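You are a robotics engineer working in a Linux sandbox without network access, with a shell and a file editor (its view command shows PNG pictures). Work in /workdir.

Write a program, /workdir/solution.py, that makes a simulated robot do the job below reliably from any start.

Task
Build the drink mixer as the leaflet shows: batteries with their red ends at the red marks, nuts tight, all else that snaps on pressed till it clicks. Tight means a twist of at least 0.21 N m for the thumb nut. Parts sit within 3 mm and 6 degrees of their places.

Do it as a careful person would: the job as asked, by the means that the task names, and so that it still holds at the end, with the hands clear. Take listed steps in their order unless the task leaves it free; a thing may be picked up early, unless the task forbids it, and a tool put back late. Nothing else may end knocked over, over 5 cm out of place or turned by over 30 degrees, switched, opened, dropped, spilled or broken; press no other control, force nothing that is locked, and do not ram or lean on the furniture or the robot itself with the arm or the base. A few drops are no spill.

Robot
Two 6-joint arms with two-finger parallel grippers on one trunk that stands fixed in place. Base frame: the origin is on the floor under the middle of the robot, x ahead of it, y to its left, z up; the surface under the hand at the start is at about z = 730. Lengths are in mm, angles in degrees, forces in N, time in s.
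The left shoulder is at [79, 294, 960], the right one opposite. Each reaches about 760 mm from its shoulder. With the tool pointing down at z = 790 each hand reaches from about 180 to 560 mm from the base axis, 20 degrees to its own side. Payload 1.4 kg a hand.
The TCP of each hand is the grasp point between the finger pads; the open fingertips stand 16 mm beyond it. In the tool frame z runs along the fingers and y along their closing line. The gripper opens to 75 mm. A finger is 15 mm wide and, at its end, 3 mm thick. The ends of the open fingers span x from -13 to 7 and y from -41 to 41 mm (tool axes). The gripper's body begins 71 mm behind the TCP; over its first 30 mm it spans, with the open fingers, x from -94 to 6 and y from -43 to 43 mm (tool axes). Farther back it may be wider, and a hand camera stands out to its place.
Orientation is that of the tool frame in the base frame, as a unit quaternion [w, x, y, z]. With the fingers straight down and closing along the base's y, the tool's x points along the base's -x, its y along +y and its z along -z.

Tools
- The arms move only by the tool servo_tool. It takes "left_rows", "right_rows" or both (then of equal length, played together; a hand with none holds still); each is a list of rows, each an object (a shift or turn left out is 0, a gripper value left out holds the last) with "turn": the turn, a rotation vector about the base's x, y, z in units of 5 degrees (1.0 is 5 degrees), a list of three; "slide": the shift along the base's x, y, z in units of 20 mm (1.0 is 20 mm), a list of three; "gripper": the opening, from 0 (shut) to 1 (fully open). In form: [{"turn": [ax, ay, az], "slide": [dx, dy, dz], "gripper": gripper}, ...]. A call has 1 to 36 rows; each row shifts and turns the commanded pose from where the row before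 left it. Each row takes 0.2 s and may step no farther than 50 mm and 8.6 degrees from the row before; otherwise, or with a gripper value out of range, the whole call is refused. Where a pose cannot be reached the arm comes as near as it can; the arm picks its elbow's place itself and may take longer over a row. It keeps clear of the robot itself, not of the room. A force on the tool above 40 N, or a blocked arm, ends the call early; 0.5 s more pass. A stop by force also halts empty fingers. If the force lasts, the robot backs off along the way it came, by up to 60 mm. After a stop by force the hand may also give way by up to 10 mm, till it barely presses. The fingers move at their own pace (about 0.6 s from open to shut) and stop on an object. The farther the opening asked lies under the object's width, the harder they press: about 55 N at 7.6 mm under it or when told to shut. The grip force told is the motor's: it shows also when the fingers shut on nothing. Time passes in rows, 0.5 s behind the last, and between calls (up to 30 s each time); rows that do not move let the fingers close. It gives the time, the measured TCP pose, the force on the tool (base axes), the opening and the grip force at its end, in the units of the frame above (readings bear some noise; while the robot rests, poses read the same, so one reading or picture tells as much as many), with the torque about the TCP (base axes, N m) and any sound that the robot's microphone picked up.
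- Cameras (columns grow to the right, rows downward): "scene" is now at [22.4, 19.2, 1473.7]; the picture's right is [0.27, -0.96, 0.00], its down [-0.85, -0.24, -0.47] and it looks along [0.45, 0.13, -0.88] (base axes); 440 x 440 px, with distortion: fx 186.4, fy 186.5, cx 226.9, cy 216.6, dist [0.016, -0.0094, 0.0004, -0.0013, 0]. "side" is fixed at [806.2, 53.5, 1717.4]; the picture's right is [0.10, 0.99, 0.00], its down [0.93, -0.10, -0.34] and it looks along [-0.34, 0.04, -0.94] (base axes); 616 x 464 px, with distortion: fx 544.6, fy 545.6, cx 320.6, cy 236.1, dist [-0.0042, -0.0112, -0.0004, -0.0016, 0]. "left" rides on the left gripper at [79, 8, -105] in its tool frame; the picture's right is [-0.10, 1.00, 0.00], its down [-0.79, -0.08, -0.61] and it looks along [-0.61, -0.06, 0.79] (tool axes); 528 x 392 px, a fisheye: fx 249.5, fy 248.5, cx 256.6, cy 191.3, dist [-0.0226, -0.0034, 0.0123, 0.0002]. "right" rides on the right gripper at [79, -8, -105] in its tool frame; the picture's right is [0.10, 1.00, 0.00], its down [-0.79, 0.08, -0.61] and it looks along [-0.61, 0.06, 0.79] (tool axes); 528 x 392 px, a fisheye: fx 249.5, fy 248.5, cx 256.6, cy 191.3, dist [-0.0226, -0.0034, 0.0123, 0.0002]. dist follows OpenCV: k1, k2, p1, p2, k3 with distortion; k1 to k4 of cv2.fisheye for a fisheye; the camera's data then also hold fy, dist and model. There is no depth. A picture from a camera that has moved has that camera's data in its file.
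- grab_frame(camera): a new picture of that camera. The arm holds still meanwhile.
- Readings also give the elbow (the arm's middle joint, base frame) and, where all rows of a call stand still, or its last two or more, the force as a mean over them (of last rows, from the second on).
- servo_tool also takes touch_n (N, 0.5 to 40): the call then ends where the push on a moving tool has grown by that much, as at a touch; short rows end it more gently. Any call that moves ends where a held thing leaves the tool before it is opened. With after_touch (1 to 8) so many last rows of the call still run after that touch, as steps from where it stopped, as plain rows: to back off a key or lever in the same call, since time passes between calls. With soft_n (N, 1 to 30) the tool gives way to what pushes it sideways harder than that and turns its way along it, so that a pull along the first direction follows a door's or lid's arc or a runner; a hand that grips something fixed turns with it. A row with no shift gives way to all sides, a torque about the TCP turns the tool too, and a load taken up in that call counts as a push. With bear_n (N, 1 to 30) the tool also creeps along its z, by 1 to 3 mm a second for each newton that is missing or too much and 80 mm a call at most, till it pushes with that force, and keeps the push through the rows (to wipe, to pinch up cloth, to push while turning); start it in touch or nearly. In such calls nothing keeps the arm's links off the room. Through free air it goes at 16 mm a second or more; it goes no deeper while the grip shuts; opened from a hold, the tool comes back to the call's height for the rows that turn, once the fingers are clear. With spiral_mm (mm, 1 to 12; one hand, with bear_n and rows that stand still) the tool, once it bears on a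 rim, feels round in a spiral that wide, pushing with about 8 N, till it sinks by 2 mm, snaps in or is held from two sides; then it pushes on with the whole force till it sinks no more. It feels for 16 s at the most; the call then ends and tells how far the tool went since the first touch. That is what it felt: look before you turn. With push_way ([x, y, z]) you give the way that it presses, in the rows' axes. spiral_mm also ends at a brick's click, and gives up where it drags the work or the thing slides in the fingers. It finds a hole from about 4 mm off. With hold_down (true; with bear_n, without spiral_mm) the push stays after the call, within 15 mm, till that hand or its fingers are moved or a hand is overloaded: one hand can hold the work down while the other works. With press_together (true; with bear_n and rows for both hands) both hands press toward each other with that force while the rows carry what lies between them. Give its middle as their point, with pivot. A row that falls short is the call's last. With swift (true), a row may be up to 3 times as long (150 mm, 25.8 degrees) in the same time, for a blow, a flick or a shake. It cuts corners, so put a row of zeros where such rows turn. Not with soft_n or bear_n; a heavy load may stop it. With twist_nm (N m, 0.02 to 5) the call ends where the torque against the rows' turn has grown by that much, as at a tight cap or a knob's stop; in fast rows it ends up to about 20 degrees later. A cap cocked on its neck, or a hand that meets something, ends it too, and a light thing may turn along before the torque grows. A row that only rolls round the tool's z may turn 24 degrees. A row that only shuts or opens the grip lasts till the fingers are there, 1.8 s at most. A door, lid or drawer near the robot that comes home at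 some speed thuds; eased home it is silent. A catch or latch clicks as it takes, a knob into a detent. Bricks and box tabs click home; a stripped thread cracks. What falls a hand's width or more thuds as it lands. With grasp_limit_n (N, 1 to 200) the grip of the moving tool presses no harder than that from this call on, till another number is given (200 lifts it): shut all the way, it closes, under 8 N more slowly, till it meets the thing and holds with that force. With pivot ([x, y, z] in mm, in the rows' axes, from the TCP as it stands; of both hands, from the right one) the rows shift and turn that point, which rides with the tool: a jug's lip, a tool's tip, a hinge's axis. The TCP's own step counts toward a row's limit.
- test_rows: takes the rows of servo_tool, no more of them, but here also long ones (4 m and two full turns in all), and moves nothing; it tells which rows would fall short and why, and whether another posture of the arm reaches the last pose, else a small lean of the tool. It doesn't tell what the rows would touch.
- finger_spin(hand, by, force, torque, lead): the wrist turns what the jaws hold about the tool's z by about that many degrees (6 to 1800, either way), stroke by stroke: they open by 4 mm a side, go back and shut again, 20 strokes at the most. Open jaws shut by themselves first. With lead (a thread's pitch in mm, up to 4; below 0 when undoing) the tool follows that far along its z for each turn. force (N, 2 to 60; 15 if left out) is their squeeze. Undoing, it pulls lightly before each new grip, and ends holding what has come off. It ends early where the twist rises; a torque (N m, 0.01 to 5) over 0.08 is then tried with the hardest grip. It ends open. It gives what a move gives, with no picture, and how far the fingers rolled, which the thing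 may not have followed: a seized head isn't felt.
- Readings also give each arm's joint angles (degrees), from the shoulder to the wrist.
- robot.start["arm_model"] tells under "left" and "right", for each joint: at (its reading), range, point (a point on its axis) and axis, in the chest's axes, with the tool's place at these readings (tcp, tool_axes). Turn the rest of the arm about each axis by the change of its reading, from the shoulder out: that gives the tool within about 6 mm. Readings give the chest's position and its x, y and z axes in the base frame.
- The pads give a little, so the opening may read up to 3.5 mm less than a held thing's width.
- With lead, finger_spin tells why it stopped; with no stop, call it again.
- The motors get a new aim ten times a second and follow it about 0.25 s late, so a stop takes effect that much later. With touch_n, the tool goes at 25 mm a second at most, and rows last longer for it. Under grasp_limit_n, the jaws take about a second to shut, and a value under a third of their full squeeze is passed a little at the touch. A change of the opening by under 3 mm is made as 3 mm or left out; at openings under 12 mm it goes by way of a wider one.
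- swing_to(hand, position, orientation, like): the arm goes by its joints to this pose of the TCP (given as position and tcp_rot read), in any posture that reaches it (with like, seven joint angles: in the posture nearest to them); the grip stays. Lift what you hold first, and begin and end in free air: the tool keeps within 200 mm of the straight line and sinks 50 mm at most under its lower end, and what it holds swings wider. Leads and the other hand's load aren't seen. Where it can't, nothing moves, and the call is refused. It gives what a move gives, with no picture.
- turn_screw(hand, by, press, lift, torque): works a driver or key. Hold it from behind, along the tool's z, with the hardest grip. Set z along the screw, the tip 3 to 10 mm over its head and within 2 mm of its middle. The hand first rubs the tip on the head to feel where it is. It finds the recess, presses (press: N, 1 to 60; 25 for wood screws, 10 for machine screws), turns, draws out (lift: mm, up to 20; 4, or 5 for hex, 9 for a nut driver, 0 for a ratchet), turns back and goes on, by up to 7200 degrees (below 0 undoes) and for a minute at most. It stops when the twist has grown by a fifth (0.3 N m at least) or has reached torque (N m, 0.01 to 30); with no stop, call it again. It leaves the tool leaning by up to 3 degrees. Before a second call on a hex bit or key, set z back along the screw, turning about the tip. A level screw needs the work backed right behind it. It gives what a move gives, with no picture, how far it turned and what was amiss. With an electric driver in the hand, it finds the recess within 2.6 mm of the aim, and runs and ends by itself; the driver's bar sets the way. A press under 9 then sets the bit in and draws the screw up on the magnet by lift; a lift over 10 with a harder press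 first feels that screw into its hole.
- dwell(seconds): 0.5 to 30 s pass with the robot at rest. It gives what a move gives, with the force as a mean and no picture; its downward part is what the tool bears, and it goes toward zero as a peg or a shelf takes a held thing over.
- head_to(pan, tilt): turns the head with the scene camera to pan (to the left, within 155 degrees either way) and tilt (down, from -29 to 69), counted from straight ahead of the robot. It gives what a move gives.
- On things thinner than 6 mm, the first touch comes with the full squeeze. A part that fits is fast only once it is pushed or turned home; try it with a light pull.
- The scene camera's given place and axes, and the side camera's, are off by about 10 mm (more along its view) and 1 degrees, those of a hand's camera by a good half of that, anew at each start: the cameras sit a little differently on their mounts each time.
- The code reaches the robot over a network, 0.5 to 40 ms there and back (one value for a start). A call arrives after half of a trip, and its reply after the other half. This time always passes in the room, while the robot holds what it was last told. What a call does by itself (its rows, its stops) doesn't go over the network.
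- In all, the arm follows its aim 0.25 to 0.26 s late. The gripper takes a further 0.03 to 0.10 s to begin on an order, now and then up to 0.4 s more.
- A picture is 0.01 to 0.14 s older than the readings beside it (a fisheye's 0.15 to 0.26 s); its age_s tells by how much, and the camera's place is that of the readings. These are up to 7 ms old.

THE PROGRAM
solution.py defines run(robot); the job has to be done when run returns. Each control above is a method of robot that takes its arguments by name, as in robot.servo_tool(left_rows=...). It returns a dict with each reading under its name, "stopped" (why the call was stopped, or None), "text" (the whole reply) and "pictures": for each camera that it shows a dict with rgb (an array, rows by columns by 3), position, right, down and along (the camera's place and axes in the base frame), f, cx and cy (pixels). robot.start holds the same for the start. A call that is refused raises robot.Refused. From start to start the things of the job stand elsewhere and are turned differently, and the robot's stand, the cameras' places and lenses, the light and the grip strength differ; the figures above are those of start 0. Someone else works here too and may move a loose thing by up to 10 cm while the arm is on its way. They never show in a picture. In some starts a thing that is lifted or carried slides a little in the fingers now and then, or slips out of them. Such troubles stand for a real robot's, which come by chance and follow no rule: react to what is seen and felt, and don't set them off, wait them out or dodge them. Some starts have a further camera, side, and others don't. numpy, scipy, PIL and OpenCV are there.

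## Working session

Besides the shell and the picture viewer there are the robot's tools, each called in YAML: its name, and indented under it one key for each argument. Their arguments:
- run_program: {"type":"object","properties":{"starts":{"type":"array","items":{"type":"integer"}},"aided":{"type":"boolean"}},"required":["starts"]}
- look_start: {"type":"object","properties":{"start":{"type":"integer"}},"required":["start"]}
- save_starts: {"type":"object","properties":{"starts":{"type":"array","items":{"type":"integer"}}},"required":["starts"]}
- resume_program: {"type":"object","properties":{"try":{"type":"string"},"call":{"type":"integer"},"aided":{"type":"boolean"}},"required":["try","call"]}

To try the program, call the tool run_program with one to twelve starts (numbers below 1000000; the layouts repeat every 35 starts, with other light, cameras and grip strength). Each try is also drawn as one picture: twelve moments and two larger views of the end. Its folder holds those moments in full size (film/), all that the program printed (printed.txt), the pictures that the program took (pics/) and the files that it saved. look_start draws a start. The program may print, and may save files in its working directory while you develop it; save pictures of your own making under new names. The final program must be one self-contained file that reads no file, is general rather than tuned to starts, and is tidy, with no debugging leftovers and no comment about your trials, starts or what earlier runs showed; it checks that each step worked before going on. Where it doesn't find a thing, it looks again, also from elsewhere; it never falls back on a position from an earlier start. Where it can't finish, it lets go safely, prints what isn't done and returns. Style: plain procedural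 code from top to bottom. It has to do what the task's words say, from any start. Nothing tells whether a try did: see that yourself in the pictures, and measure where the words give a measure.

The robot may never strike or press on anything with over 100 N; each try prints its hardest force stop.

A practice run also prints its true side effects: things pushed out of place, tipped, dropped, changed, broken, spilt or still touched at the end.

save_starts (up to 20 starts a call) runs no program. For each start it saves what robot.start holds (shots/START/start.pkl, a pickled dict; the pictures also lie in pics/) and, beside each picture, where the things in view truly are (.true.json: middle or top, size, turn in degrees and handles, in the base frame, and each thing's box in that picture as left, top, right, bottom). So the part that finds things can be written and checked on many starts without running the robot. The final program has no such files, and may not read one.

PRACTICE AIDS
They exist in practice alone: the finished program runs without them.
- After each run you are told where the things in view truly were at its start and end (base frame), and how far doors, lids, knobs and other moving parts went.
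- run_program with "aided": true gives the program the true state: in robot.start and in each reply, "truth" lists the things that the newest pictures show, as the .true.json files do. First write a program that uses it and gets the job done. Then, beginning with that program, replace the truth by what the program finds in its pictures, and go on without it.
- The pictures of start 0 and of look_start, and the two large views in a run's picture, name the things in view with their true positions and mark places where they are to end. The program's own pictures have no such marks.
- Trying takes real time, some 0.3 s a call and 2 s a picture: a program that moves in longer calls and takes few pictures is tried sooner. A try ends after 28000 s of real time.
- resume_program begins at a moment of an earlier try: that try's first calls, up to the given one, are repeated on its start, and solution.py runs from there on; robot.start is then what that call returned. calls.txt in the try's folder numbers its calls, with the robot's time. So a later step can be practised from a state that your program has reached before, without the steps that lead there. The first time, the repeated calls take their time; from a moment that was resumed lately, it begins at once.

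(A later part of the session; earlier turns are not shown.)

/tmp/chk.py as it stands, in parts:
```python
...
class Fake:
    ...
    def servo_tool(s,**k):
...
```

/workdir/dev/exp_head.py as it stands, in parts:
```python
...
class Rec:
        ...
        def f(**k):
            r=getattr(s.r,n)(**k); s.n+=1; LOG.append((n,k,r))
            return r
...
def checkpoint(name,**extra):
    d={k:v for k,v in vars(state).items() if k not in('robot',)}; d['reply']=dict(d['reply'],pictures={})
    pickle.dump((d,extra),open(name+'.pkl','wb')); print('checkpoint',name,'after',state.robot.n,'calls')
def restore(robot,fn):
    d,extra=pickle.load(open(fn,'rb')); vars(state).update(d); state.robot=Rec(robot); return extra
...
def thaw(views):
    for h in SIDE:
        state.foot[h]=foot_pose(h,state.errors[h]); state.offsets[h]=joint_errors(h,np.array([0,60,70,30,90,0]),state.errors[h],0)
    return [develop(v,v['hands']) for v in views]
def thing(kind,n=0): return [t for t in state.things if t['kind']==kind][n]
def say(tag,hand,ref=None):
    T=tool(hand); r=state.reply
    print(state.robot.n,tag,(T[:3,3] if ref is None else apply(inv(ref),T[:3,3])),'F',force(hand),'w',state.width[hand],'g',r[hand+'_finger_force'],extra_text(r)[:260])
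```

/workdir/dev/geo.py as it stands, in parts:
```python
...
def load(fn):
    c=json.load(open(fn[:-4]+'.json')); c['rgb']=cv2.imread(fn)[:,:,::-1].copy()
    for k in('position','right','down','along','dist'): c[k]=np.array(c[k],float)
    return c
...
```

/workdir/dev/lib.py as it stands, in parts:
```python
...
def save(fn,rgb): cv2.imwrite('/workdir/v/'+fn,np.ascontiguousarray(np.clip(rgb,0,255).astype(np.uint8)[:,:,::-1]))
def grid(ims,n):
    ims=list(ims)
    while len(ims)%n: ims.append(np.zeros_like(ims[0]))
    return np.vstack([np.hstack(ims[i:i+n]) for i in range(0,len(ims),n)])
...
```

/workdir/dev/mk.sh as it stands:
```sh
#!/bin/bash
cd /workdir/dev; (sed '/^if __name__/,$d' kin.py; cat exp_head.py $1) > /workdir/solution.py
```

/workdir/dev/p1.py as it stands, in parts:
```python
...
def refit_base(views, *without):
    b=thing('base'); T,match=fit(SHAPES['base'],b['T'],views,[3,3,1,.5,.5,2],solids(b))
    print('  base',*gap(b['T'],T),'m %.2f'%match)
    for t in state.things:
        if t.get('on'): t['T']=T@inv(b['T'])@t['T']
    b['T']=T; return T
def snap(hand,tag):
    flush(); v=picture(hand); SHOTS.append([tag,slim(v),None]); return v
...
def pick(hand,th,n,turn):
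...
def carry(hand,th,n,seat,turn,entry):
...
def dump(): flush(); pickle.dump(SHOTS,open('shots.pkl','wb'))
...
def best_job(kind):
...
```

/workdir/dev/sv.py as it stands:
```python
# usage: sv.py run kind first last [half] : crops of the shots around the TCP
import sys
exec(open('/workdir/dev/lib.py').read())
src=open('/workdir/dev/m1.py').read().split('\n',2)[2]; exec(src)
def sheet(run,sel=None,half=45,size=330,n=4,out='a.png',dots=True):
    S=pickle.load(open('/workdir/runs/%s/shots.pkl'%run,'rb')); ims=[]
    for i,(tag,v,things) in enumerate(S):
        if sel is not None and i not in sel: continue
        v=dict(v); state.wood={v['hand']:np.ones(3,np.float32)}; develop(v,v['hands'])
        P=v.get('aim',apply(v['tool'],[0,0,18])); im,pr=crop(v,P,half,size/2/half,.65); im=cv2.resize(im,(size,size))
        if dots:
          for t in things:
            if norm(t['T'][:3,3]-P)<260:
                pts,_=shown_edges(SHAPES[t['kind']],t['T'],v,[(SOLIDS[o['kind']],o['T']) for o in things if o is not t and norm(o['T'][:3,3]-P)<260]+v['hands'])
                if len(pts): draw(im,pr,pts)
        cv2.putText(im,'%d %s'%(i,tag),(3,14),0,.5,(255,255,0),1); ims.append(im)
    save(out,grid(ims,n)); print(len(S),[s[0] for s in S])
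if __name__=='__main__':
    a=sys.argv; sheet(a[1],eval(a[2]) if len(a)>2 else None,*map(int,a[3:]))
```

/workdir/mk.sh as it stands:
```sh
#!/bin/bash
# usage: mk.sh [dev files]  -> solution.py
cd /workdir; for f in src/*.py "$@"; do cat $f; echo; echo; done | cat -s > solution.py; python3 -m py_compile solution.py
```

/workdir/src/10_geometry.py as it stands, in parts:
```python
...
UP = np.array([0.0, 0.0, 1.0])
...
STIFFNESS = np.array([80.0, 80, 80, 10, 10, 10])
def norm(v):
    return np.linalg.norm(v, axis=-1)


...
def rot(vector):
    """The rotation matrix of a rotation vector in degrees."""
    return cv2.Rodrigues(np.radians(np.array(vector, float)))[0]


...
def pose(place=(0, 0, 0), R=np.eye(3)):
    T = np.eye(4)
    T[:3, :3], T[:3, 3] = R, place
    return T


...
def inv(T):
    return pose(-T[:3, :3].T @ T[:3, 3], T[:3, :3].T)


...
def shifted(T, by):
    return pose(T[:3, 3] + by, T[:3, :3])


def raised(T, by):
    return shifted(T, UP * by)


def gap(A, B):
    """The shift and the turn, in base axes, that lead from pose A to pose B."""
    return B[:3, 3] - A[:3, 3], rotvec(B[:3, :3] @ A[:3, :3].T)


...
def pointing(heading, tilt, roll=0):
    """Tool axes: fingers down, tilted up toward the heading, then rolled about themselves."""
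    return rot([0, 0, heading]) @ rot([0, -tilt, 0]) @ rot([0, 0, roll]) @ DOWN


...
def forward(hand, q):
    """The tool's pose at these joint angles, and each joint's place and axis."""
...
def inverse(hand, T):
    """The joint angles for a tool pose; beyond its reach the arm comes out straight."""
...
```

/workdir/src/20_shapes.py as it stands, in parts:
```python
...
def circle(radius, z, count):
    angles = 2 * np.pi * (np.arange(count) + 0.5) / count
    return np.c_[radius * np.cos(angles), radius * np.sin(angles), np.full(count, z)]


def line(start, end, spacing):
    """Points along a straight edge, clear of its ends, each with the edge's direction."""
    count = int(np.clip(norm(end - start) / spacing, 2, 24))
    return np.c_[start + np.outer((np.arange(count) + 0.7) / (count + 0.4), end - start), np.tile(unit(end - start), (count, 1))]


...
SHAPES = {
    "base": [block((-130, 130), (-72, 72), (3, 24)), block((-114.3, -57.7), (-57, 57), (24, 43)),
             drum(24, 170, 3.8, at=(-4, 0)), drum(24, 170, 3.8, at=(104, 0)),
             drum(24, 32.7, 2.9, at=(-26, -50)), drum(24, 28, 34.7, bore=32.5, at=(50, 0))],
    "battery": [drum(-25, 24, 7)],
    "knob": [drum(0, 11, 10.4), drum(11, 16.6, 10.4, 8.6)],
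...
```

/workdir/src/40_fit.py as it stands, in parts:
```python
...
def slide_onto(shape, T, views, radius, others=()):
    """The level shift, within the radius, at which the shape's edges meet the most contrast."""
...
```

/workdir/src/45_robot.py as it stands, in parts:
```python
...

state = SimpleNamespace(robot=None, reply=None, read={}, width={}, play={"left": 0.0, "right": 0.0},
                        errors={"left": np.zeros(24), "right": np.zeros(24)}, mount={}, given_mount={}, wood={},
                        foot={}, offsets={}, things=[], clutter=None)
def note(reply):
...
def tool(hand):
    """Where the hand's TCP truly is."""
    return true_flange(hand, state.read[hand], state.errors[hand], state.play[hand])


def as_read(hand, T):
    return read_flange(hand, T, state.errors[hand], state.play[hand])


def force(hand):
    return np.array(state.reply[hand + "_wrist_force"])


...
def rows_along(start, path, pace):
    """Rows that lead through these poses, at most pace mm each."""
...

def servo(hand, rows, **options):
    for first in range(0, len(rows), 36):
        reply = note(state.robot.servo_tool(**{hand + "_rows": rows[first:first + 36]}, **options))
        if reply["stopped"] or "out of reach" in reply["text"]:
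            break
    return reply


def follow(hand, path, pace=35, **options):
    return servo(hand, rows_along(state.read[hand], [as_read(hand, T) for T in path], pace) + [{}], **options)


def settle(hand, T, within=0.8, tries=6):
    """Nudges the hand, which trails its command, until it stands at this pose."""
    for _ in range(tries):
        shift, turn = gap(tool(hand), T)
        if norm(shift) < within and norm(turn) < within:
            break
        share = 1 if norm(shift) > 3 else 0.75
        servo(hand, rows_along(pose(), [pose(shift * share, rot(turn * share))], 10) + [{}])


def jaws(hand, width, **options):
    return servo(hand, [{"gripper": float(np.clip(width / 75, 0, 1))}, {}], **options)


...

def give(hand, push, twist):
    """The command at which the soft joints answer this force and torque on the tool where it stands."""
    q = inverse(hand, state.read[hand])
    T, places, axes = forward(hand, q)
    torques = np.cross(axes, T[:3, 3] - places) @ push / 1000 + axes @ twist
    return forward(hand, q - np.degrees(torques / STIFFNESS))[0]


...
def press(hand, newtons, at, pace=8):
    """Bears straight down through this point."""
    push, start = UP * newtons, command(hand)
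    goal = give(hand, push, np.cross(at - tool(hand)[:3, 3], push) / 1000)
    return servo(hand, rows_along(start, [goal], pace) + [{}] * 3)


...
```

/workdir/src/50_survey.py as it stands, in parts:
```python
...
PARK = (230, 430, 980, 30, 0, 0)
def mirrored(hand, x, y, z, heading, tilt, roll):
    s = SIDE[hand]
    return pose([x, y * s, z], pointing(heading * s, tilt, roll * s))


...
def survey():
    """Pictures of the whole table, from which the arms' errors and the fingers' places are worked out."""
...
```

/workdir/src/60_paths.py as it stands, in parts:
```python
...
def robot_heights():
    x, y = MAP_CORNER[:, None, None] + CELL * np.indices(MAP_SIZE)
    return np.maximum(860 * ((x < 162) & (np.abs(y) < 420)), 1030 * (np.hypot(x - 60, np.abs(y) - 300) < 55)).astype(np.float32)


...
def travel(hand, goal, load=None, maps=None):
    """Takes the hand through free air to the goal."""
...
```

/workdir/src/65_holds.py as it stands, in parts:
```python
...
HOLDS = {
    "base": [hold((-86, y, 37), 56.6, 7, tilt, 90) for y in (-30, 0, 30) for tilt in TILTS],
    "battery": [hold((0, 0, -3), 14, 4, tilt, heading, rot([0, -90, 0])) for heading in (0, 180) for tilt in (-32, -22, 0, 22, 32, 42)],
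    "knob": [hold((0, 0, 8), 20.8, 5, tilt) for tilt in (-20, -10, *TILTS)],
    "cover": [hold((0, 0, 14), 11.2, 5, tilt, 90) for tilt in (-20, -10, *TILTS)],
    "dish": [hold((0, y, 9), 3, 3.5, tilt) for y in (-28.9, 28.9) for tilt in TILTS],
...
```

resume_program:
  try: "008_start2"
  call: 54

```text
start 2: the program ran to its end; ended at 231 s after 120 calls; force stops 0; side effects: none; picture: runs/015_start2/film.png
truly, at the start (base frame, mm): mixer base middle [496.0, -7.0, 815.0], turned -86.0 degrees; drip dish middle [569.0, 269.0, 736.0], turned 79.0 degrees; steel beaker middle [557.0, 173.0, 775.0], turned -90.0 degrees; motor bridge middle [263.0, -169.0, 736.0], turned -170.0 degrees; post sleeve middle [425.0, -347.0, 795.0], turned -90.0 degrees; buffer ring middle [336.0, 77.0, 734.0], turned 124.0 degrees; post sleeve middle [475.0, -347.0, 795.0], turned -90.0 degrees; buffer ring middle [382.0, -53.0, 734.0], turned 85.0 degrees; whisk middle [394.0, -194.0, 786.0], turned -14.0 degrees; mixer battery middle [247.0, 225.0, 737.0], turned -126.0 degrees; mixer battery middle [214.0, 32.0, 737.0], turned 16.0 degrees; mixer battery middle [271.0, -33.0, 737.0], turned 19.0 degrees; mixer battery middle [297.0, 139.0, 737.0], turned -133.0 degrees; thumb nut middle [309.0, -357.0, 737.0], turned -34.0 degrees; thumb nut middle [558.0, -204.0, 737.0], turned -5.0 degrees; battery cover middle [424.0, 290.0, 740.0], turned -93.0 degrees
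truly, at the end (base frame, mm): mixer base middle [460.0, 1.0, 815.0], turned -82.0 degrees; drip dish middle [569.0, 269.0, 736.0], turned 79.0 degrees; steel beaker middle [557.0, 173.0, 775.0], turned -90.0 degrees; motor bridge middle [263.0, -169.0, 736.0], turned -170.0 degrees; post sleeve middle [425.0, -347.0, 795.0], turned -90.0 degrees; buffer ring middle [336.0, 77.0, 734.0], turned 124.0 degrees; post sleeve middle [475.0, -347.0, 795.0], turned -90.0 degrees; buffer ring middle [382.0, -53.0, 734.0], turned 85.0 degrees; whisk middle [394.0, -194.0, 786.0], turned -14.0 degrees; mixer battery middle [247.0, 225.0, 737.0], turned -126.0 degrees; mixer battery middle [214.0, 32.0, 737.0], turned 16.0 degrees; mixer battery middle [271.0, -33.0, 737.0], turned 19.0 degrees; mixer battery middle [297.0, 139.0, 737.0], turned -133.0 degrees; thumb nut middle [309.0, -357.0, 737.0], turned -34.0 degrees; thumb nut middle [558.0, -204.0, 737.0], turned -5.0 degrees; battery cover middle [424.0, 290.0, 740.0], turned -93.0 degrees
('left', 1) (np.float64(39.20751774617594), 0)
105 grip [452.3  89.  775.8] F [ 1.9 -1.2  1.8] w 58.2 g 51.1 
106 pull [451.2  88.7 776. ] F [ 7.4 -4.9  0.8] w 58.2 g 50.7 
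107 pull [449.6  88.2 775.8] F [3.7 0.3 0.7] w 58.2 g 50.9 
108 pull [448.3  88.  775.3] F [ 5.6 -2.7  0. ] w 58.2 g 51.3 
109 pull [447.2  87.8 775. ] F [ 8.7 -2.4  0. ] w 58.2 g 51.0 
110 pull [439.5  88.4 775.3] F [ 8.3 -2.3 -0.2] w 58.2 g 50.7 
111 pull [430.7  89.5 775.2] F [ 7.8 -2.6 -0.4] w 58.2 g 50.4 
112 pull [424.6  89.7 775.1] F [ 9.5 -1.7  1. ] w 58.2 g 50.5 
113 pull [414.1  90.4 775.2] F [ 9.2 -2.2 -0.6] w 58.2 g 51.2 
114 pull [404.9  90.5 775.1] F [ 4.7  0.2 -0.3] w 58.2 g 51.2
```

```bash
cd /workdir && cat > /tmp/b.py <<'E'
exec(open('/workdir/dev/lib.py').read())
D=pickle.load(open('runs/015_start2/fric.pkl','rb'))
ims=[]
for hand,d in D:
    Q=np.array([x[0] for x in d]); R=np.array([x[1] for x in d]); q0=Q[0]; print(q0)
    for j in range(6):
        sc=[1,1,1,2.5,2.5,2.5][j]*1.3; im=np.full((420,420,3),255,np.uint8); f=lambda a,b:(int(210+a/sc*200),int(210-b/sc*200))
        cv2.line(im,f(-sc,-sc),f(sc,sc),(200,200,200),1)
        for g in np.arange(-3,3.1,.5): cv2.line(im,f(g,-sc),f(g,sc),(235,235,235),1); cv2.line(im,f(-sc,g),f(sc,g),(235,235,235),1)
        P=[f(a,b) for a,b in zip(Q[:,j]-q0[j],R[:,j]-q0[j])]
        for i,(a,b) in enumerate(zip(P,P[1:])):
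            if i<32: cv2.line(im,a,b,(0,0,255),1)
            cv2.circle(im,b,3,(0,0,255) if i<32 else (255,0,0),-1)
        cv2.putText(im,'%s j%d'%(hand,j),(5,15),0,.5,(0,0,0)); ims.append(im)
save('a.png',cv2.resize(grid(ims,4),None,fx=.8,fy=.8,interpolation=cv2.INTER_AREA))
E
python3 /tmp/b.py
```

```text
[ 25.84  30.89  92.29  35.89  72.15 -41.91]
[14.54 27.18 91.41 18.04 89.01 -1.16]
```

View /workdir/v/a.png

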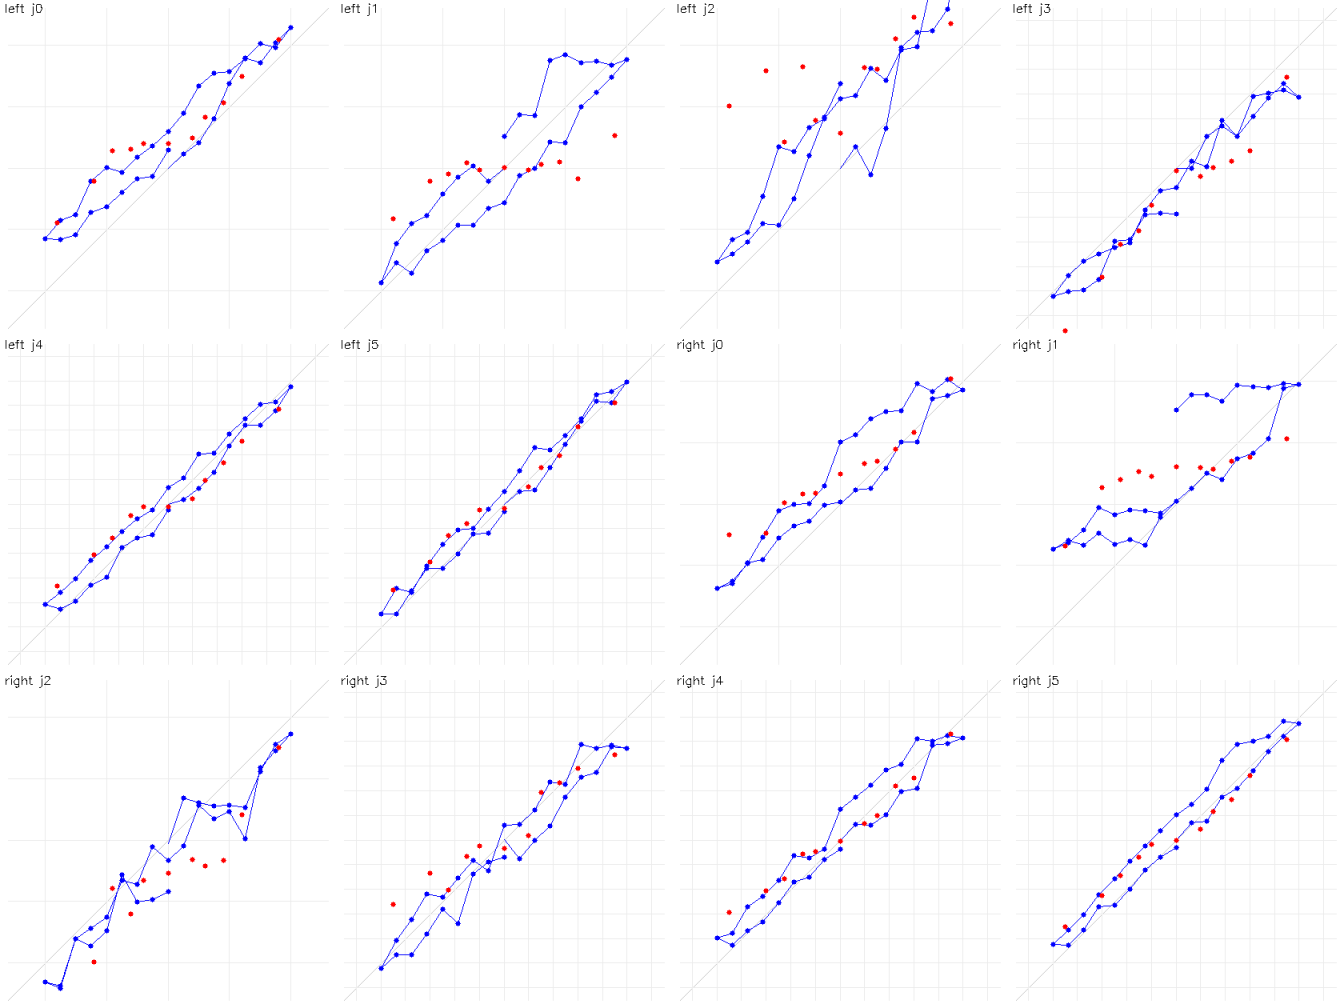

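```bash
cd /workdir && cat > /tmp/b.py <<'E'
exec(open('/workdir/dev/lib.py').read())
D=pickle.load(open('runs/015_start2/fric.pkl','rb'))
np.set_printoptions(precision=2,suppress=True,linewidth=200)
for hand,d in D[:1]+D[1:]:
    q0=d[0][0]
    for q,r,F,M,ja in d[:33:1] if hand=='left' else d[:33:2]:
        T,pl,ax=forward(hand,r); tq=np.cross(ax,T[:3,3]-pl)@F/1000+ax@M
        print((q-q0)[:4],(r-q0)[:4],'lag',(q-r)[:4],'tq/K',-np.degrees(tq/STIFFNESS)[:4],ja[:5])
E
python3 /tmp/b.py
```

```text
[0. 0. 0. 0.] [0. 0. 0. 0.] lag [0. 0. 0. 0.] tq/K [-0.11  0.23 -0.04 -1.17] [25.9, 30.8, 0.0, 92.4, 35.8]
[ 0.12 -0.12  0.12  0.31] [ 0.12 -0.11  0.17 -0.  ] lag [ 0.01 -0.02 -0.05  0.31] tq/K [ 0.12 -0.06  0.02  0.42] [26.0, 30.8, 0.0, 92.4, 36.0]
[ 0.25 -0.25  0.25  0.62] [ 0.2   0.02 -0.05  0.65] lag [ 0.05 -0.27  0.3  -0.02] tq/K [0.17 0.17 0.34 1.72] [26.0, 30.8, 0.0, 92.4, 36.4]
[ 0.38 -0.38  0.38  0.94] [ 0.4  -0.07  0.32  0.85] lag [-0.03 -0.3   0.06  0.09] tq/K [-0.12  0.02  0.26  1.84] [26.2, 30.8, 0.0, 92.6, 36.7]
[ 0.5  -0.5   0.5   1.25] [ 0.68 -0.21  0.98  0.64] lag [-0.18 -0.29 -0.48  0.61] tq/K [0.36 0.13 0.52 3.14] [26.5, 30.7, 0.0, 93.2, 36.6]
[ 0.62 -0.62  0.62  1.56] [ 0.89 -0.39  1.1   1.05] lag [-0.27 -0.24 -0.47  0.52] tq/K [ 0.21 -0.07  0.13  1.24] [26.7, 30.5, 0.0, 93.3, 37.0]
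[ 0.75 -0.75  0.75  1.88] [ 0.86 -0.45  1.11  1.41] lag [-0.11 -0.3  -0.36  0.46] tq/K [-0.03 -0.4  -0.76 -3.65] [26.7, 30.4, 0.0, 93.4, 37.3]
[ 0.88 -0.88  0.88  2.19] [ 1.02 -0.62  1.29  1.71] lag [-0.14 -0.26 -0.41  0.48] tq/K [ 0.09 -0.1   0.25  2.1 ] [26.9, 30.2, 0.0, 93.7, 37.5]
[ 1.  -1.   1.   2.5] [ 1.14 -0.93  2.01  1.45] lag [-0.14 -0.07 -1.01  1.05] tq/K [-0.25  0.17  0.46  2.44] [27.0, 30.0, 0.0, 94.2, 37.5]
[ 0.88 -0.88  0.88  2.19] [ 0.98 -0.77  1.77  1.58] lag [-0.11 -0.11 -0.89  0.6 ] tq/K [-0.05 -0.14 -0.06  0.07] [26.9, 30.0, 0.0, 94.2, 37.3]
[ 0.75 -0.75  0.75  1.88] [ 1.01 -0.85  1.58  1.52] lag [-0.26  0.1  -0.83  0.36] tq/K [-0.32 -0.26 -0.25 -0.9 ] [26.8, 30.0, 0.0, 93.9, 37.4]
[ 0.62 -0.62  0.62  1.56] [ 0.89 -0.68  0.98  1.45] lag [-0.26  0.05 -0.36  0.11] tq/K [ 0.01 -0.1  -0.11 -0.34] [26.7, 30.2, 0.0, 93.3, 37.3]
[ 0.5  -0.5   0.5   1.25] [ 0.78 -0.59  0.96  0.65] lag [-0.28  0.09 -0.46  0.6 ] tq/K [-0.2   0.3   0.23  0.54] [26.7, 30.3, 0.0, 93.2, 36.7]
[ 0.38 -0.38  0.38  0.94] [ 0.77 -0.47  0.71  0.96] lag [-0.4   0.09 -0.33 -0.02] tq/K [ 0.03 -0.55 -0.83 -3.83] [26.6, 30.4, 0.0, 93.1, 36.7]
[ 0.25 -0.25  0.25  0.62] [ 0.66 -0.46  0.81  0.03] lag [-0.41  0.21 -0.56  0.6 ] tq/K [ 0.25 -0.06 -0.09 -0.46] [26.5, 30.4, 0.0, 93.1, 35.9]
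[ 0.12 -0.12  0.12  0.31] [ 0.44 -0.33  0.59  0.13] lag [-0.32  0.2  -0.46  0.18] tq/K [-0.   -0.25 -0.59 -3.21] [26.3, 30.5, 0.0, 93.0, 35.9]
[0. 0. 0. 0.] [ 0.3  -0.28  0.56 -0.39] lag [-0.3   0.28 -0.56  0.39] tq/K [-0.12 -0.06 -0.21 -1.23] [26.1, 30.6, 0.0, 92.9, 35.5]
[-0.12  0.12 -0.12 -0.31] [ 0.18 -0.06  0.4  -0.46] lag [-0.3   0.19 -0.53  0.14] tq/K [-0.12  0.17 -0.23 -2.27] [26.0, 30.8, 0.0, 92.7, 35.5]
[-0.25  0.25 -0.25 -0.62] [ 0.09 -0.    0.33 -0.85] lag [-0.34  0.25 -0.58  0.22] tq/K [ 0.02 -0.07 -0.23 -1.35] [25.9, 30.9, 0.0, 92.6, 35.1]
[-0.38  0.38 -0.38 -0.94] [-0.04  0.21  0.13 -1.52] lag [-0.34  0.17 -0.51  0.58] tq/K [-0.13  0.13  0.09  0.16] [25.9, 31.1, 0.0, 92.3, 34.4]
[-0.5   0.5  -0.5  -1.25] [ 0.    0.2   0.17 -1.62] lag [-0.5   0.3  -0.67  0.37] tq/K [-0.15 -0.26 -0.46 -2.42] [25.8, 31.1, 0.0, 92.3, 34.4]
[-0.62  0.62 -0.62 -1.56] [-0.11  0.5  -0.23 -1.75] lag [-0.52  0.13 -0.4   0.18] tq/K [-0.21 -0.29 -0.3  -1.02] [25.7, 31.3, 0.0, 92.1, 34.1]
[-0.75  0.75 -0.75 -1.88] [-0.38  0.61 -0.53 -1.89] lag [-0.37  0.14 -0.22  0.02] tq/K [-0.15 -0.17 -0.39 -2.13] [25.5, 31.5, 0.0, 91.9, 33.8]
[-0.88  0.88 -0.88 -2.19] [-0.42  0.74 -0.58 -2.19] lag [-0.45  0.14 -0.29  0.  ] tq/K [ 0.01 -0.2  -0.49 -2.7 ] [25.4, 31.7, 0.0, 91.6, 33.8]
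[-1.   1.  -1.  -2.5] [-0.58  0.88 -0.77 -2.61] lag [-0.42  0.12 -0.23  0.11] tq/K [-0.09  0.07 -0.03 -0.43] [25.3, 31.8, 0.0, 91.5, 33.2]
[-0.88  0.88 -0.88 -2.19] [-0.58  0.83 -0.7  -2.5 ] lag [-0.3   0.04 -0.18  0.32] tq/K [0.17 0.12 0.13 0.53] [25.3, 31.8, 0.0, 91.5, 33.5]
[-0.75  0.75 -0.75 -1.88] [-0.54  0.87 -0.6  -2.48] lag [-0.21 -0.12 -0.15  0.61] tq/K [0.27 0.09 0.16 0.72] [25.3, 31.8, 0.0, 91.7, 33.5]
[-0.62  0.62 -0.62 -1.56] [-0.36  0.86 -0.45 -2.26] lag [-0.27 -0.23 -0.17  0.7 ] tq/K [0.23 0.33 0.34 1.02] [25.5, 31.7, 0.0, 91.8, 33.7]
[-0.5   0.5  -0.5  -1.25] [-0.32  0.92 -0.47 -1.49] lag [-0.18 -0.42 -0.03  0.24] tq/K [0.14 0.12 0.19 0.82] [25.5, 31.7, 0.0, 91.9, 34.3]
[-0.38  0.38 -0.38 -0.94] [-0.2   0.88 -0.25 -1.45] lag [-0.17 -0.5  -0.12  0.51] tq/K [0.08 0.04 0.37 2.45] [25.6, 31.7, 0.0, 92.2, 34.3]
[-0.25  0.25 -0.25 -0.62] [-0.09  0.43  0.1  -0.96] lag [-0.16 -0.18 -0.35  0.33] tq/K [0.38 0.06 0.12 0.61] [25.8, 31.3, 0.0, 92.4, 35.0]
[-0.12  0.12 -0.12 -0.31] [-0.07  0.43  0.42 -0.92] lag [-0.05 -0.31 -0.54  0.61] tq/K [0.25 0.02 0.38 2.6 ] [25.8, 31.3, 0.0, 92.8, 34.8]
[0. 0. 0. 0.] [ 0.15  0.26  0.69 -0.94] lag [-0.15 -0.26 -0.69  0.94] tq/K [ 0.05 -0.19  0.13  1.72] [26.0, 31.2, 0.0, 92.8, 35.1]
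[0. 0. 0. 0.] [-0.    0.02 -0.03  0.01] lag [ 0.   -0.02  0.03 -0.01] tq/K [-0.27 -0.04 -0.21 -1.14] [14.5, 27.2, 0.0, 91.5, 18.0]
[ 0.25 -0.25  0.25  0.62] [ 0.13 -0.06  0.3  -0.  ] lag [ 0.12 -0.19 -0.05  0.63] tq/K [-0.15 -0.35 -0.32 -1.03] [14.7, 27.1, 0.0, 91.7, 18.1]
[ 0.5  -0.5   0.5   1.25] [ 0.51 -0.09  0.28  0.86] lag [-0.01 -0.41  0.22  0.39] tq/K [-0.02  0.19  0.39  1.89] [15.0, 27.1, 0.0, 91.7, 18.9]
[ 0.75 -0.75  0.75  1.88] [ 0.85 -0.21  0.55  1.38] lag [-0.1  -0.54  0.2   0.5 ] tq/K [ 0.2  -0.01  0.48  3.2 ] [15.4, 27.0, 0.0, 92.0, 19.4]
[ 1.  -1.   1.   2.5] [ 0.93 -0.37  0.86  1.86] lag [ 0.07 -0.63  0.14  0.64] tq/K [ 0.01 -0.02  0.34  2.24] [15.5, 26.8, 0.0, 92.2, 20.0]
[ 0.75 -0.75  0.75  1.88] [ 0.91 -0.34  0.59  1.86] lag [-0.16 -0.41  0.16  0.01] tq/K [ 0.    0.06 -0.2  -1.47] [15.5, 26.9, 0.0, 92.0, 19.9]
[ 0.5  -0.5   0.5   1.25] [ 0.76 -0.33  0.23  1.14] lag [-0.26 -0.17  0.27  0.11] tq/K [-0.17  0.17  0.13  0.33] [15.3, 26.9, 0.0, 91.6, 19.2]
[ 0.25 -0.25  0.25  0.62] [ 0.69 -0.33  0.29  0.61] lag [-0.44  0.08 -0.04  0.02] tq/K [-0.3   0.09 -0.12 -0.99] [15.3, 26.9, 0.0, 91.6, 18.8]
[0. 0. 0. 0.] [ 0.5   0.02 -0.17  0.3 ] lag [-0.5  -0.02  0.17 -0.3 ] tq/K [-0.26 -0.08 -0.21 -1.06] [15.0, 27.2, 0.0, 91.3, 18.3]
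[-0.25  0.25 -0.25 -0.62] [ 0.    0.25 -0.36 -0.42] lag [-0.25 -0.    0.11 -0.21] tq/K [-0.13 -0.12 -0.29 -1.48] [14.6, 27.4, 0.0, 91.1, 17.6]
[-0.5   0.5  -0.5  -1.25] [-0.06  0.37 -0.63 -1.16] lag [-0.44  0.13  0.13 -0.09] tq/K [-0.14 -0.15 -0.18 -0.76] [14.5, 27.5, 0.0, 90.8, 16.9]
[-0.75  0.75 -0.75 -1.88] [-0.48  0.53 -0.8  -1.62] lag [-0.27  0.22  0.05 -0.25] tq/K [-0.54 -0.18 -0.39 -2.05] [14.1, 27.7, 0.0, 90.7, 16.3]
[-1.   1.  -1.  -2.5] [-0.69  0.97 -1.16 -2.6 ] lag [-0.31  0.03  0.16  0.1 ] tq/K [-0.14 -0.03 -0.32 -1.93] [13.8, 28.2, 0.0, 90.2, 15.6]
[-0.75  0.75 -0.75 -1.88] [-0.48  0.95 -0.81 -2.33] lag [-0.27 -0.2   0.06  0.46] tq/K [-0.14 -0.2   0.07  0.9 ] [14.0, 28.1, 0.0, 90.6, 15.8]
[-0.5   0.5  -0.5  -1.25] [-0.28  0.97 -0.74 -1.41] lag [-0.22 -0.47  0.24  0.16] tq/K [ 0.08  0.05 -0.12 -0.9 ] [14.3, 28.1, 0.0, 90.7, 16.6]
[-0.25  0.25 -0.25 -0.62] [-0.14  0.89 -0.5  -0.68] lag [-0.11 -0.64  0.25  0.06] tq/K [-0.04 -0.12 -0.01  0.27] [14.4, 28.1, 0.0, 90.9, 17.3]
[0. 0. 0. 0.] [ 0.01  0.76 -0.42 -0.35] lag [-0.01 -0.76  0.42  0.35] tq/K [0.06 0.18 0.35 1.95] [14.5, 28.0, 0.0, 90.9, 17.8]
```

```bash
cd /workdir && cat > /tmp/b.py <<'E'
exec(open('/workdir/dev/lib.py').read())
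for name,T,F in (('bat',pose([503,80,770],pointing(-86,22)),(24,30,32)),('bat2',pose([447,76,770],pointing(-86,22)),(30,)),('dish',pose([480,-70,770],pointing(-40,48)),(10,15)),('beaker',pose([497,-57,840],pointing(-55,65)),(10,15))):
    for f in F:
        state.read['left']=T; C=give('left',UP*f,np.zeros(3)); s,t=gap(T,C); print(name,f,s,norm(s).round(),norm(t).round(),inverse('left',C)-inverse('left',T))
E
python3 /tmp/b.py; sed -n 250,262p runs/014_start2/calls.txt | cut -c1-250
```

```text
bat 24 [-65.38  37.72 -78.67] 109.0 16.0 [-0.    8.15  4.42  3.31  2.56 -0.  ]
bat 30 [-83.61  48.01 -94.77] 135.0 20.0 [-0.   10.19  5.52  4.13  3.2   0.  ]
bat 32 [-89.82  51.49 -99.81] 144.0 21.0 [ 0.   10.87  5.89  4.41  3.41  0.  ]
bat2 30 [-77.87  51.2  -77.09] 121.0 19.0 [-0.    9.17  5.17  4.59  3.08 -0.  ]
dish 10 [-47.18  41.57 -65.39] 91.0 15.0 [ 0.    3.87  2.42  8.54 -0.1   0.  ]
dish 15 [-73.57  64.84 -92.  ] 134.0 22.0 [ 0.    5.8   3.63 12.81 -0.16  0.  ]
beaker 10 [-46.77  36.21 -82.44] 101.0 17.0 [-0.    3.88  2.65 10.89  1.18 -0.  ]
beaker 15 [ -75.41   57.95 -116.74] 151.0 26.0 [ 0.    5.83  3.97 16.33  1.77  0.  ]
250 319.5 s servo_tool
251 320.4 s servo_tool
252 321.3 s servo_tool
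253 322.2 s servo_tool
254 323.1 s servo_tool
255 323.1 s grab_frame
256 324.4 s servo_tool
257 325.3 s servo_tool
258 326.2 s servo_tool
259 327.1 s servo_tool
260 328.0 s servo_tool
261 328.9 s servo_tool
262 330.0 s servo_tool
```

```bash
cd /workdir && python3 - <<'E'
p='src/45_robot.py'; s=open(p).read()
s=s.replace("reply=None, read={}, width={},","reply=None, read={}, aim={}, width={},")
a=s.index('def servo('); b=s.index('def settle(')
s=s[:a]+'''def servo(hand, rows, **options):
    """Plays rows and keeps track of the commanded pose."""
    for first in range(0, len(rows), 36):
        reply = note(state.robot.servo_tool(**{hand + "_rows": rows[first:first + 36]}, **options))
        if reply["stopped"] or "out of reach" in reply["text"]:
            state.aim[hand] = state.read[hand]
            break
        for step in rows[first:first + 36]:
            aim = state.aim.get(hand, state.read[hand])
            state.aim[hand] = pose(aim[:3, 3] + 20 * np.array(step.get("slide", 0)), rot(5 * np.array(step.get("turn", [0, 0, 0]))) @ aim[:3, :3])
    return reply


def steer(hand, path, pace=5, **options):
    """Commands the hand along these poses, whatever holds it back."""
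    return servo(hand, rows_along(state.aim[hand], [as_read(hand, T) for T in path], pace) + [{}], **options)


def follow(hand, path, pace=35, **options):
    """Moves a free hand from where it is along these poses."""
    state.aim[hand] = state.read[hand]
    return steer(hand, path, pace, **options)


'''+s[b:]
a=s.index('def give(')
s=s[:a]+'''def press(hand, newtons, at):
    """Bears straight down through this point: each soft joint is asked for the torque that takes."""
    q = inverse(hand, state.read[hand])
    T, places, axes = forward(hand, q)
    torques = np.cross(axes, T[:3, 3] + at - tool(hand)[:3, 3] - places)[:, 2] * newtons / 1000
    return servo(hand, rows_along(state.aim[hand], [forward(hand, q - np.degrees(torques / STIFFNESS))[0]], 10) + [{}] * 2)


def relax(hand):
    """Takes the command back to where the hand stands."""
    for _ in range(4):
        if norm(gap(state.aim[hand], state.read[hand])[0]) > 1.5:
            servo(hand, rows_along(state.aim[hand], [state.read[hand]], 15) + [{}])
'''
s=s.replace('''        servo(hand, rows_along(pose(), [pose(shift * share, rot(turn * share))], 10) + [{}])
''','''        servo(hand, rows_along(pose(), [pose(shift * share, rot(turn * share))], 10) + [{}])
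    state.aim[hand] = state.read[hand]
''')
open(p,'w').write(s)
E
cat > dev/e7.py <<'E'
def run(robot):
    views=thaw(restore(robot,'/workdir/runs/008_start2/survey.pkl')['views']); note(robot.start)
    state.things=pickle.load(open('/workdir/dev/things2.pkl','rb')); state.clutter=robot_heights(); D=[]
    try:
        hand='left'; b=thing('base'); n=1
        G=b['T']@HOLDS['base'][n]['G']; jaws(hand,72); travel(hand,raised(G,50)); settle(hand,raised(G,30)); follow(hand,[G],8); settle(hand,G,1.5); jaws(hand,0); say('grip',hand)
        G=tool(hand); goal=shifted(G,[-72,8,0]); steer(hand,[goal],8)
        for i in range(4):
            s,t=gap(tool(hand),goal); print(s,t,force(hand),state.reply['left_torque']); servo(hand,rows_along(pose(),[pose(s*[1,1,0],rot(t*[0,0,1]))],8)+[{}])
        relax(hand); say('relaxed',hand); jaws(hand,72); follow(hand,[raised(tool(hand),60)],10)
        v=snap(hand,'b'); b['T']=goal@inv(G)@b['T']; b['T']=slide_onto(SHAPES['base'],b['T'],[v],10); refit_base([v]); travel(hand,mirrored(hand,*PARK)); checkpoint('dragged')
        th,seat,hand,k,t1,t2=best_job('sleeve'); entry=146
        pick(hand,th,k,t1); goal=carry(hand,th,k,seat,t2,entry+2); rng=np.random.default_rng(0)
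        for i in range(24):
            off=np.r_[rng.uniform(-2.5,2.5,2),0]*(i>1); B=thing('base')['T']; P=lambda up: shifted(goal(up),B[:3,:3]@off)
            settle(hand,P(entry+3),.7); p0=(inv(B)@tool(hand)@inv(th['G']))[:3,3]-seat[:3,3]
            steer(hand,[P(entry-7)],2.5); p1=(inv(B)@tool(hand)@inv(th['G']))[:3,3]-seat[:3,3]
            print(i,p0,p1,force(hand)); steer(hand,[P(entry+6)],5)
        snap(hand,'end')
    finally: dump()
E
./mk.sh dev/exp_head.py dev/p1.py dev/e7.py
```

```text
(no output)
```

resume_program:
  try: "008_start2"
  call: 54

```text
start 2: the program ran to its end; ended at 303 s after 199 calls; force stops 0; side effects: mx sleeve0 is still touched; picture: runs/016_start2/film.png
truly, at the start (base frame, mm): mixer base middle [496.0, -7.0, 815.0], turned -86.0 degrees; drip dish middle [569.0, 269.0, 736.0], turned 79.0 degrees; steel beaker middle [557.0, 173.0, 775.0], turned -90.0 degrees; motor bridge middle [263.0, -169.0, 736.0], turned -170.0 degrees; post sleeve middle [425.0, -347.0, 795.0], turned -90.0 degrees; buffer ring middle [336.0, 77.0, 734.0], turned 124.0 degrees; post sleeve middle [475.0, -347.0, 795.0], turned -90.0 degrees; buffer ring middle [382.0, -53.0, 734.0], turned 85.0 degrees; whisk middle [394.0, -194.0, 786.0], turned -14.0 degrees; mixer battery middle [247.0, 225.0, 737.0], turned -126.0 degrees; mixer battery middle [214.0, 32.0, 737.0], turned 16.0 degrees; mixer battery middle [271.0, -33.0, 737.0], turned 19.0 degrees; mixer battery middle [297.0, 139.0, 737.0], turned -133.0 degrees; thumb nut middle [309.0, -357.0, 737.0], turned -34.0 degrees; thumb nut middle [558.0, -204.0, 737.0], turned -5.0 degrees; battery cover middle [424.0, 290.0, 740.0], turned -93.0 degrees
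truly, at the end (base frame, mm): mixer base middle [428.0, 4.0, 815.0], turned -87.0 degrees; drip dish middle [569.0, 269.0, 736.0], turned 79.0 degrees; steel beaker middle [557.0, 173.0, 775.0], turned -90.0 degrees; motor bridge middle [263.0, -169.0, 736.0], turned -170.0 degrees; post sleeve middle [436.0, -97.0, 960.0], turned 20.0 degrees; buffer ring middle [336.0, 77.0, 734.0], turned 124.0 degrees; post sleeve middle [475.0, -347.0, 795.0], turned -90.0 degrees; buffer ring middle [349.0, -54.0, 734.0], turned 93.0 degrees; whisk middle [394.0, -194.0, 786.0], turned -14.0 degrees; mixer battery middle [247.0, 225.0, 737.0], turned -126.0 degrees; mixer battery middle [214.0, 32.0, 737.0], turned 16.0 degrees; mixer battery middle [271.0, -33.0, 737.0], turned 19.0 degrees; mixer battery middle [297.0, 139.0, 737.0], turned -133.0 degrees; thumb nut middle [309.0, -357.0, 737.0], turned -34.0 degrees; thumb nut middle [558.0, -204.0, 737.0], turned -5.0 degrees; battery cover middle [424.0, 290.0, 740.0], turned -93.0 degrees
0.1   3.3   0.4] [ 0.6  8.5 -2.7] [ 8.5 -4.   0.2] [0.73, 0.16, 0.41]
[-5.4  2.8  0.6] [ 0.6  9.4 -1.5] [ 6.6 -1.  -0.2] [0.08, -0.27, 0.43]
[0.3 0.9 0.3] [ 0.6  9.4 -0.3] [ 9.1 -3.1  0.7] [0.32, -0.13, 0.46]
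[0.9 0.4 0.5] [ 0.6  9.5 -0.1] [ 7.4 -2.8  0. ] [0.48, -0.12, 0.55]
18 relaxed [381.1  98.3 773.9] F [-2.7  1.2  1.6] w 58.2 g 50.0 
  base [ 0.8 -0.5 -0.2] [ 0.1 -0.1 -0.4] m 0.50
checkpoint dragged after 22 calls
JOB sleeve (array([104.,   0.,  24.]), ('right', 11, 270, 105), 'tilt', 20, 43)
  fit sleeve [ 1.6 -0.7 -0.2] [-0.1  0.  -0. ] m 0.74
  fit sleeve [-0.3 -0.1  0.1] [-0.1  0.1 -0. ] m 0.68
  fit sleeve [-0.1  0.2  0.4] [-0.1  0.  -0. ] m 0.64
  off [0.5 0.1 1. ] [ 0.1 -0.1 -0.2]
37 shut [ 433.8 -330.   838.8] F [ 0.  -0.3 -0.1] w 16.5 g 50.7 
38 lifted [ 433.4 -330.3  927.7] F [-0.8 -0.1 -1.3] w 16.5 g 51.0 
  in hand [ 0.9 -1.5  1.2] [-0.5 -0.6  0. ] m 0.58
  base [ 0.9  0.2 -0.4] [-0.1 -0.1  0.1] m 0.61
  in hand [-0.2 -0.1  0.1] [ 0.   0.1 -0. ] m 0.66
  base [ 0.6  0.  -0. ] [ 0.  -0.  -0.1] m 0.58
  in hand [-0.1 -0.1  0. ] [-0. -0. -0.] m 0.64
  off [-0.8 -0.1 -0.8] [0.2 0.2 0.3]
0 [ -0.4  -0.5 149.1] [  0.4  -0.9 135.7] [1.9 0.7 0.5]
1 [ -0.3   0.1 149. ] [  0.5  -0.5 139.9] [-0.6 -0.1  0.8]
2 [  1.9   2.1 149.3] [  2.    2.5 148.7] [-0.4  0.3  5.9]
3 [  0.5   1.3 149. ] [  0.3   1.7 148.8] [0.9 0.8 5.7]
4 [ -0.3   2.1 149. ] [ -0.2   2.3 148.7] [0.8 1.1 5.7]
5 [  2.2  -2.7 150.4] [  0.3  -1.7 139.8] [2.5 1.4 0.7]
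6 [  1.6  -2.2 149.4] [  0.6  -1.2 137.3] [ 0.9 -0.6  0. ]
7 [  1.2  -1.6 149.5] [  0.8  -1.2 134.3] [5.  3.2 1.2]
8 [  1.8   0.5 148.9] [  2.    1.  148.6] [0.3 0.7 5.7]
9 [ -1.7  -0.6 148.5] [ -0.8  -1.5 139.8] [0.3 0.  0.2]
10 [ -2.8  -1.6 148.6] [ -1.5  -2.  144.3] [0.7 0.8 0.7]
11 [  1.7   0.9 148.9] [  1.7   0.  142.1] [ 0.6  1.3 -0.1]
12 [ -0.3  -0.8 147.8] [  0.1  -1.6 138.5] [1.3 0.8 0.8]
13 [  1.9   2.4 149.2] [  2.2   3.1 148.8] [0.1 1.2 5.4]
14 [  1.9   1.1 149.3] [  1.3   1.3 148.8] [0.5 0.  6.2]
15 [ -0.    0.2 148.9] [  0.3  -1.9 138.2] [ 1.6 -0.1  1. ]
16 [ -2.    1.8 149.1] [ -2.6   1.6 148.8] [0.9 0.2 5.3]
17 [ -0.3  -0.9 148.7] [  0.3  -0.8 135.5] [0.6 0.2 0.7]
18 [  0.2   2.2 149.1] [ -0.5   2.7 148.8] [ 0.2 -0.4  5.7]
19 [  2.8   0.7 149.1] [  3.6  -1.3 148.9] [2.4 0.9 5.8]
20 [  0.3  -1.6 149. ] [ -0.1  -0.7 137.9] [1.5 1.7 1.8]
21 [  0.6  -1.  148.8] [  0.6  -1.4 135.9] [1.3 1.3 0.5]
22 [ -0.4   0.1 147.9] [ -0.1  -0.5 140. ] [ 0.1  0.6 -0.1]
23 [ -2.8  -0.2 149.1] [ -2.9   0.7 148.5] [-0.6  0.2  3.6]
```

```bash
cd /workdir && head -22 runs/016_start2/printed.txt | cut -c1-200;  python3 dev/sv.py 016_start2 None 80 330
```

```text
11 grip [451.6  89.2 774.6] F [ 4.3 -2.2 -0.2] w 58.4 g 50.9 
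[-40.1   3.3   0.4] [ 0.6  8.5 -2.7] [ 8.5 -4.   0.2] [0.73, 0.16, 0.41]
[-5.4  2.8  0.6] [ 0.6  9.4 -1.5] [ 6.6 -1.  -0.2] [0.08, -0.27, 0.43]
[0.3 0.9 0.3] [ 0.6  9.4 -0.3] [ 9.1 -3.1  0.7] [0.32, -0.13, 0.46]
[0.9 0.4 0.5] [ 0.6  9.5 -0.1] [ 7.4 -2.8  0. ] [0.48, -0.12, 0.55]
18 relaxed [381.1  98.3 773.9] F [-2.7  1.2  1.6] w 58.2 g 50.0 
  base [ 0.8 -0.5 -0.2] [ 0.1 -0.1 -0.4] m 0.50
checkpoint dragged after 22 calls
JOB sleeve (array([104.,   0.,  24.]), ('right', 11, 270, 105), 'tilt', 20, 43)
  fit sleeve [ 1.6 -0.7 -0.2] [-0.1  0.  -0. ] m 0.74
  fit sleeve [-0.3 -0.1  0.1] [-0.1  0.1 -0. ] m 0.68
  fit sleeve [-0.1  0.2  0.4] [-0.1  0.  -0. ] m 0.64
  off [0.5 0.1 1. ] [ 0.1 -0.1 -0.2]
37 shut [ 433.8 -330.   838.8] F [ 0.  -0.3 -0.1] w 16.5 g 50.7 
38 lifted [ 433.4 -330.3  927.7] F [-0.8 -0.1 -1.3] w 16.5 g 51.0 
  in hand [ 0.9 -1.5  1.2] [-0.5 -0.6  0. ] m 0.58
  base [ 0.9  0.2 -0.4] [-0.1 -0.1  0.1] m 0.61
  in hand [-0.2 -0.1  0.1] [ 0.   0.1 -0. ] m 0.66
  base [ 0.6  0.  -0. ] [ 0.  -0.  -0.1] m 0.58
  in hand [-0.1 -0.1  0. ] [-0. -0. -0.] m 0.64
  off [-0.8 -0.1 -0.8] [0.2 0.2 0.3]
0 [ -0.4  -0.5 149.1] [  0.4  -0.9 135.7] [1.9 0.7 0.5]
8 ['b', 'above', 'near', 'at', 'held', 'over', 'close', 'end']
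```

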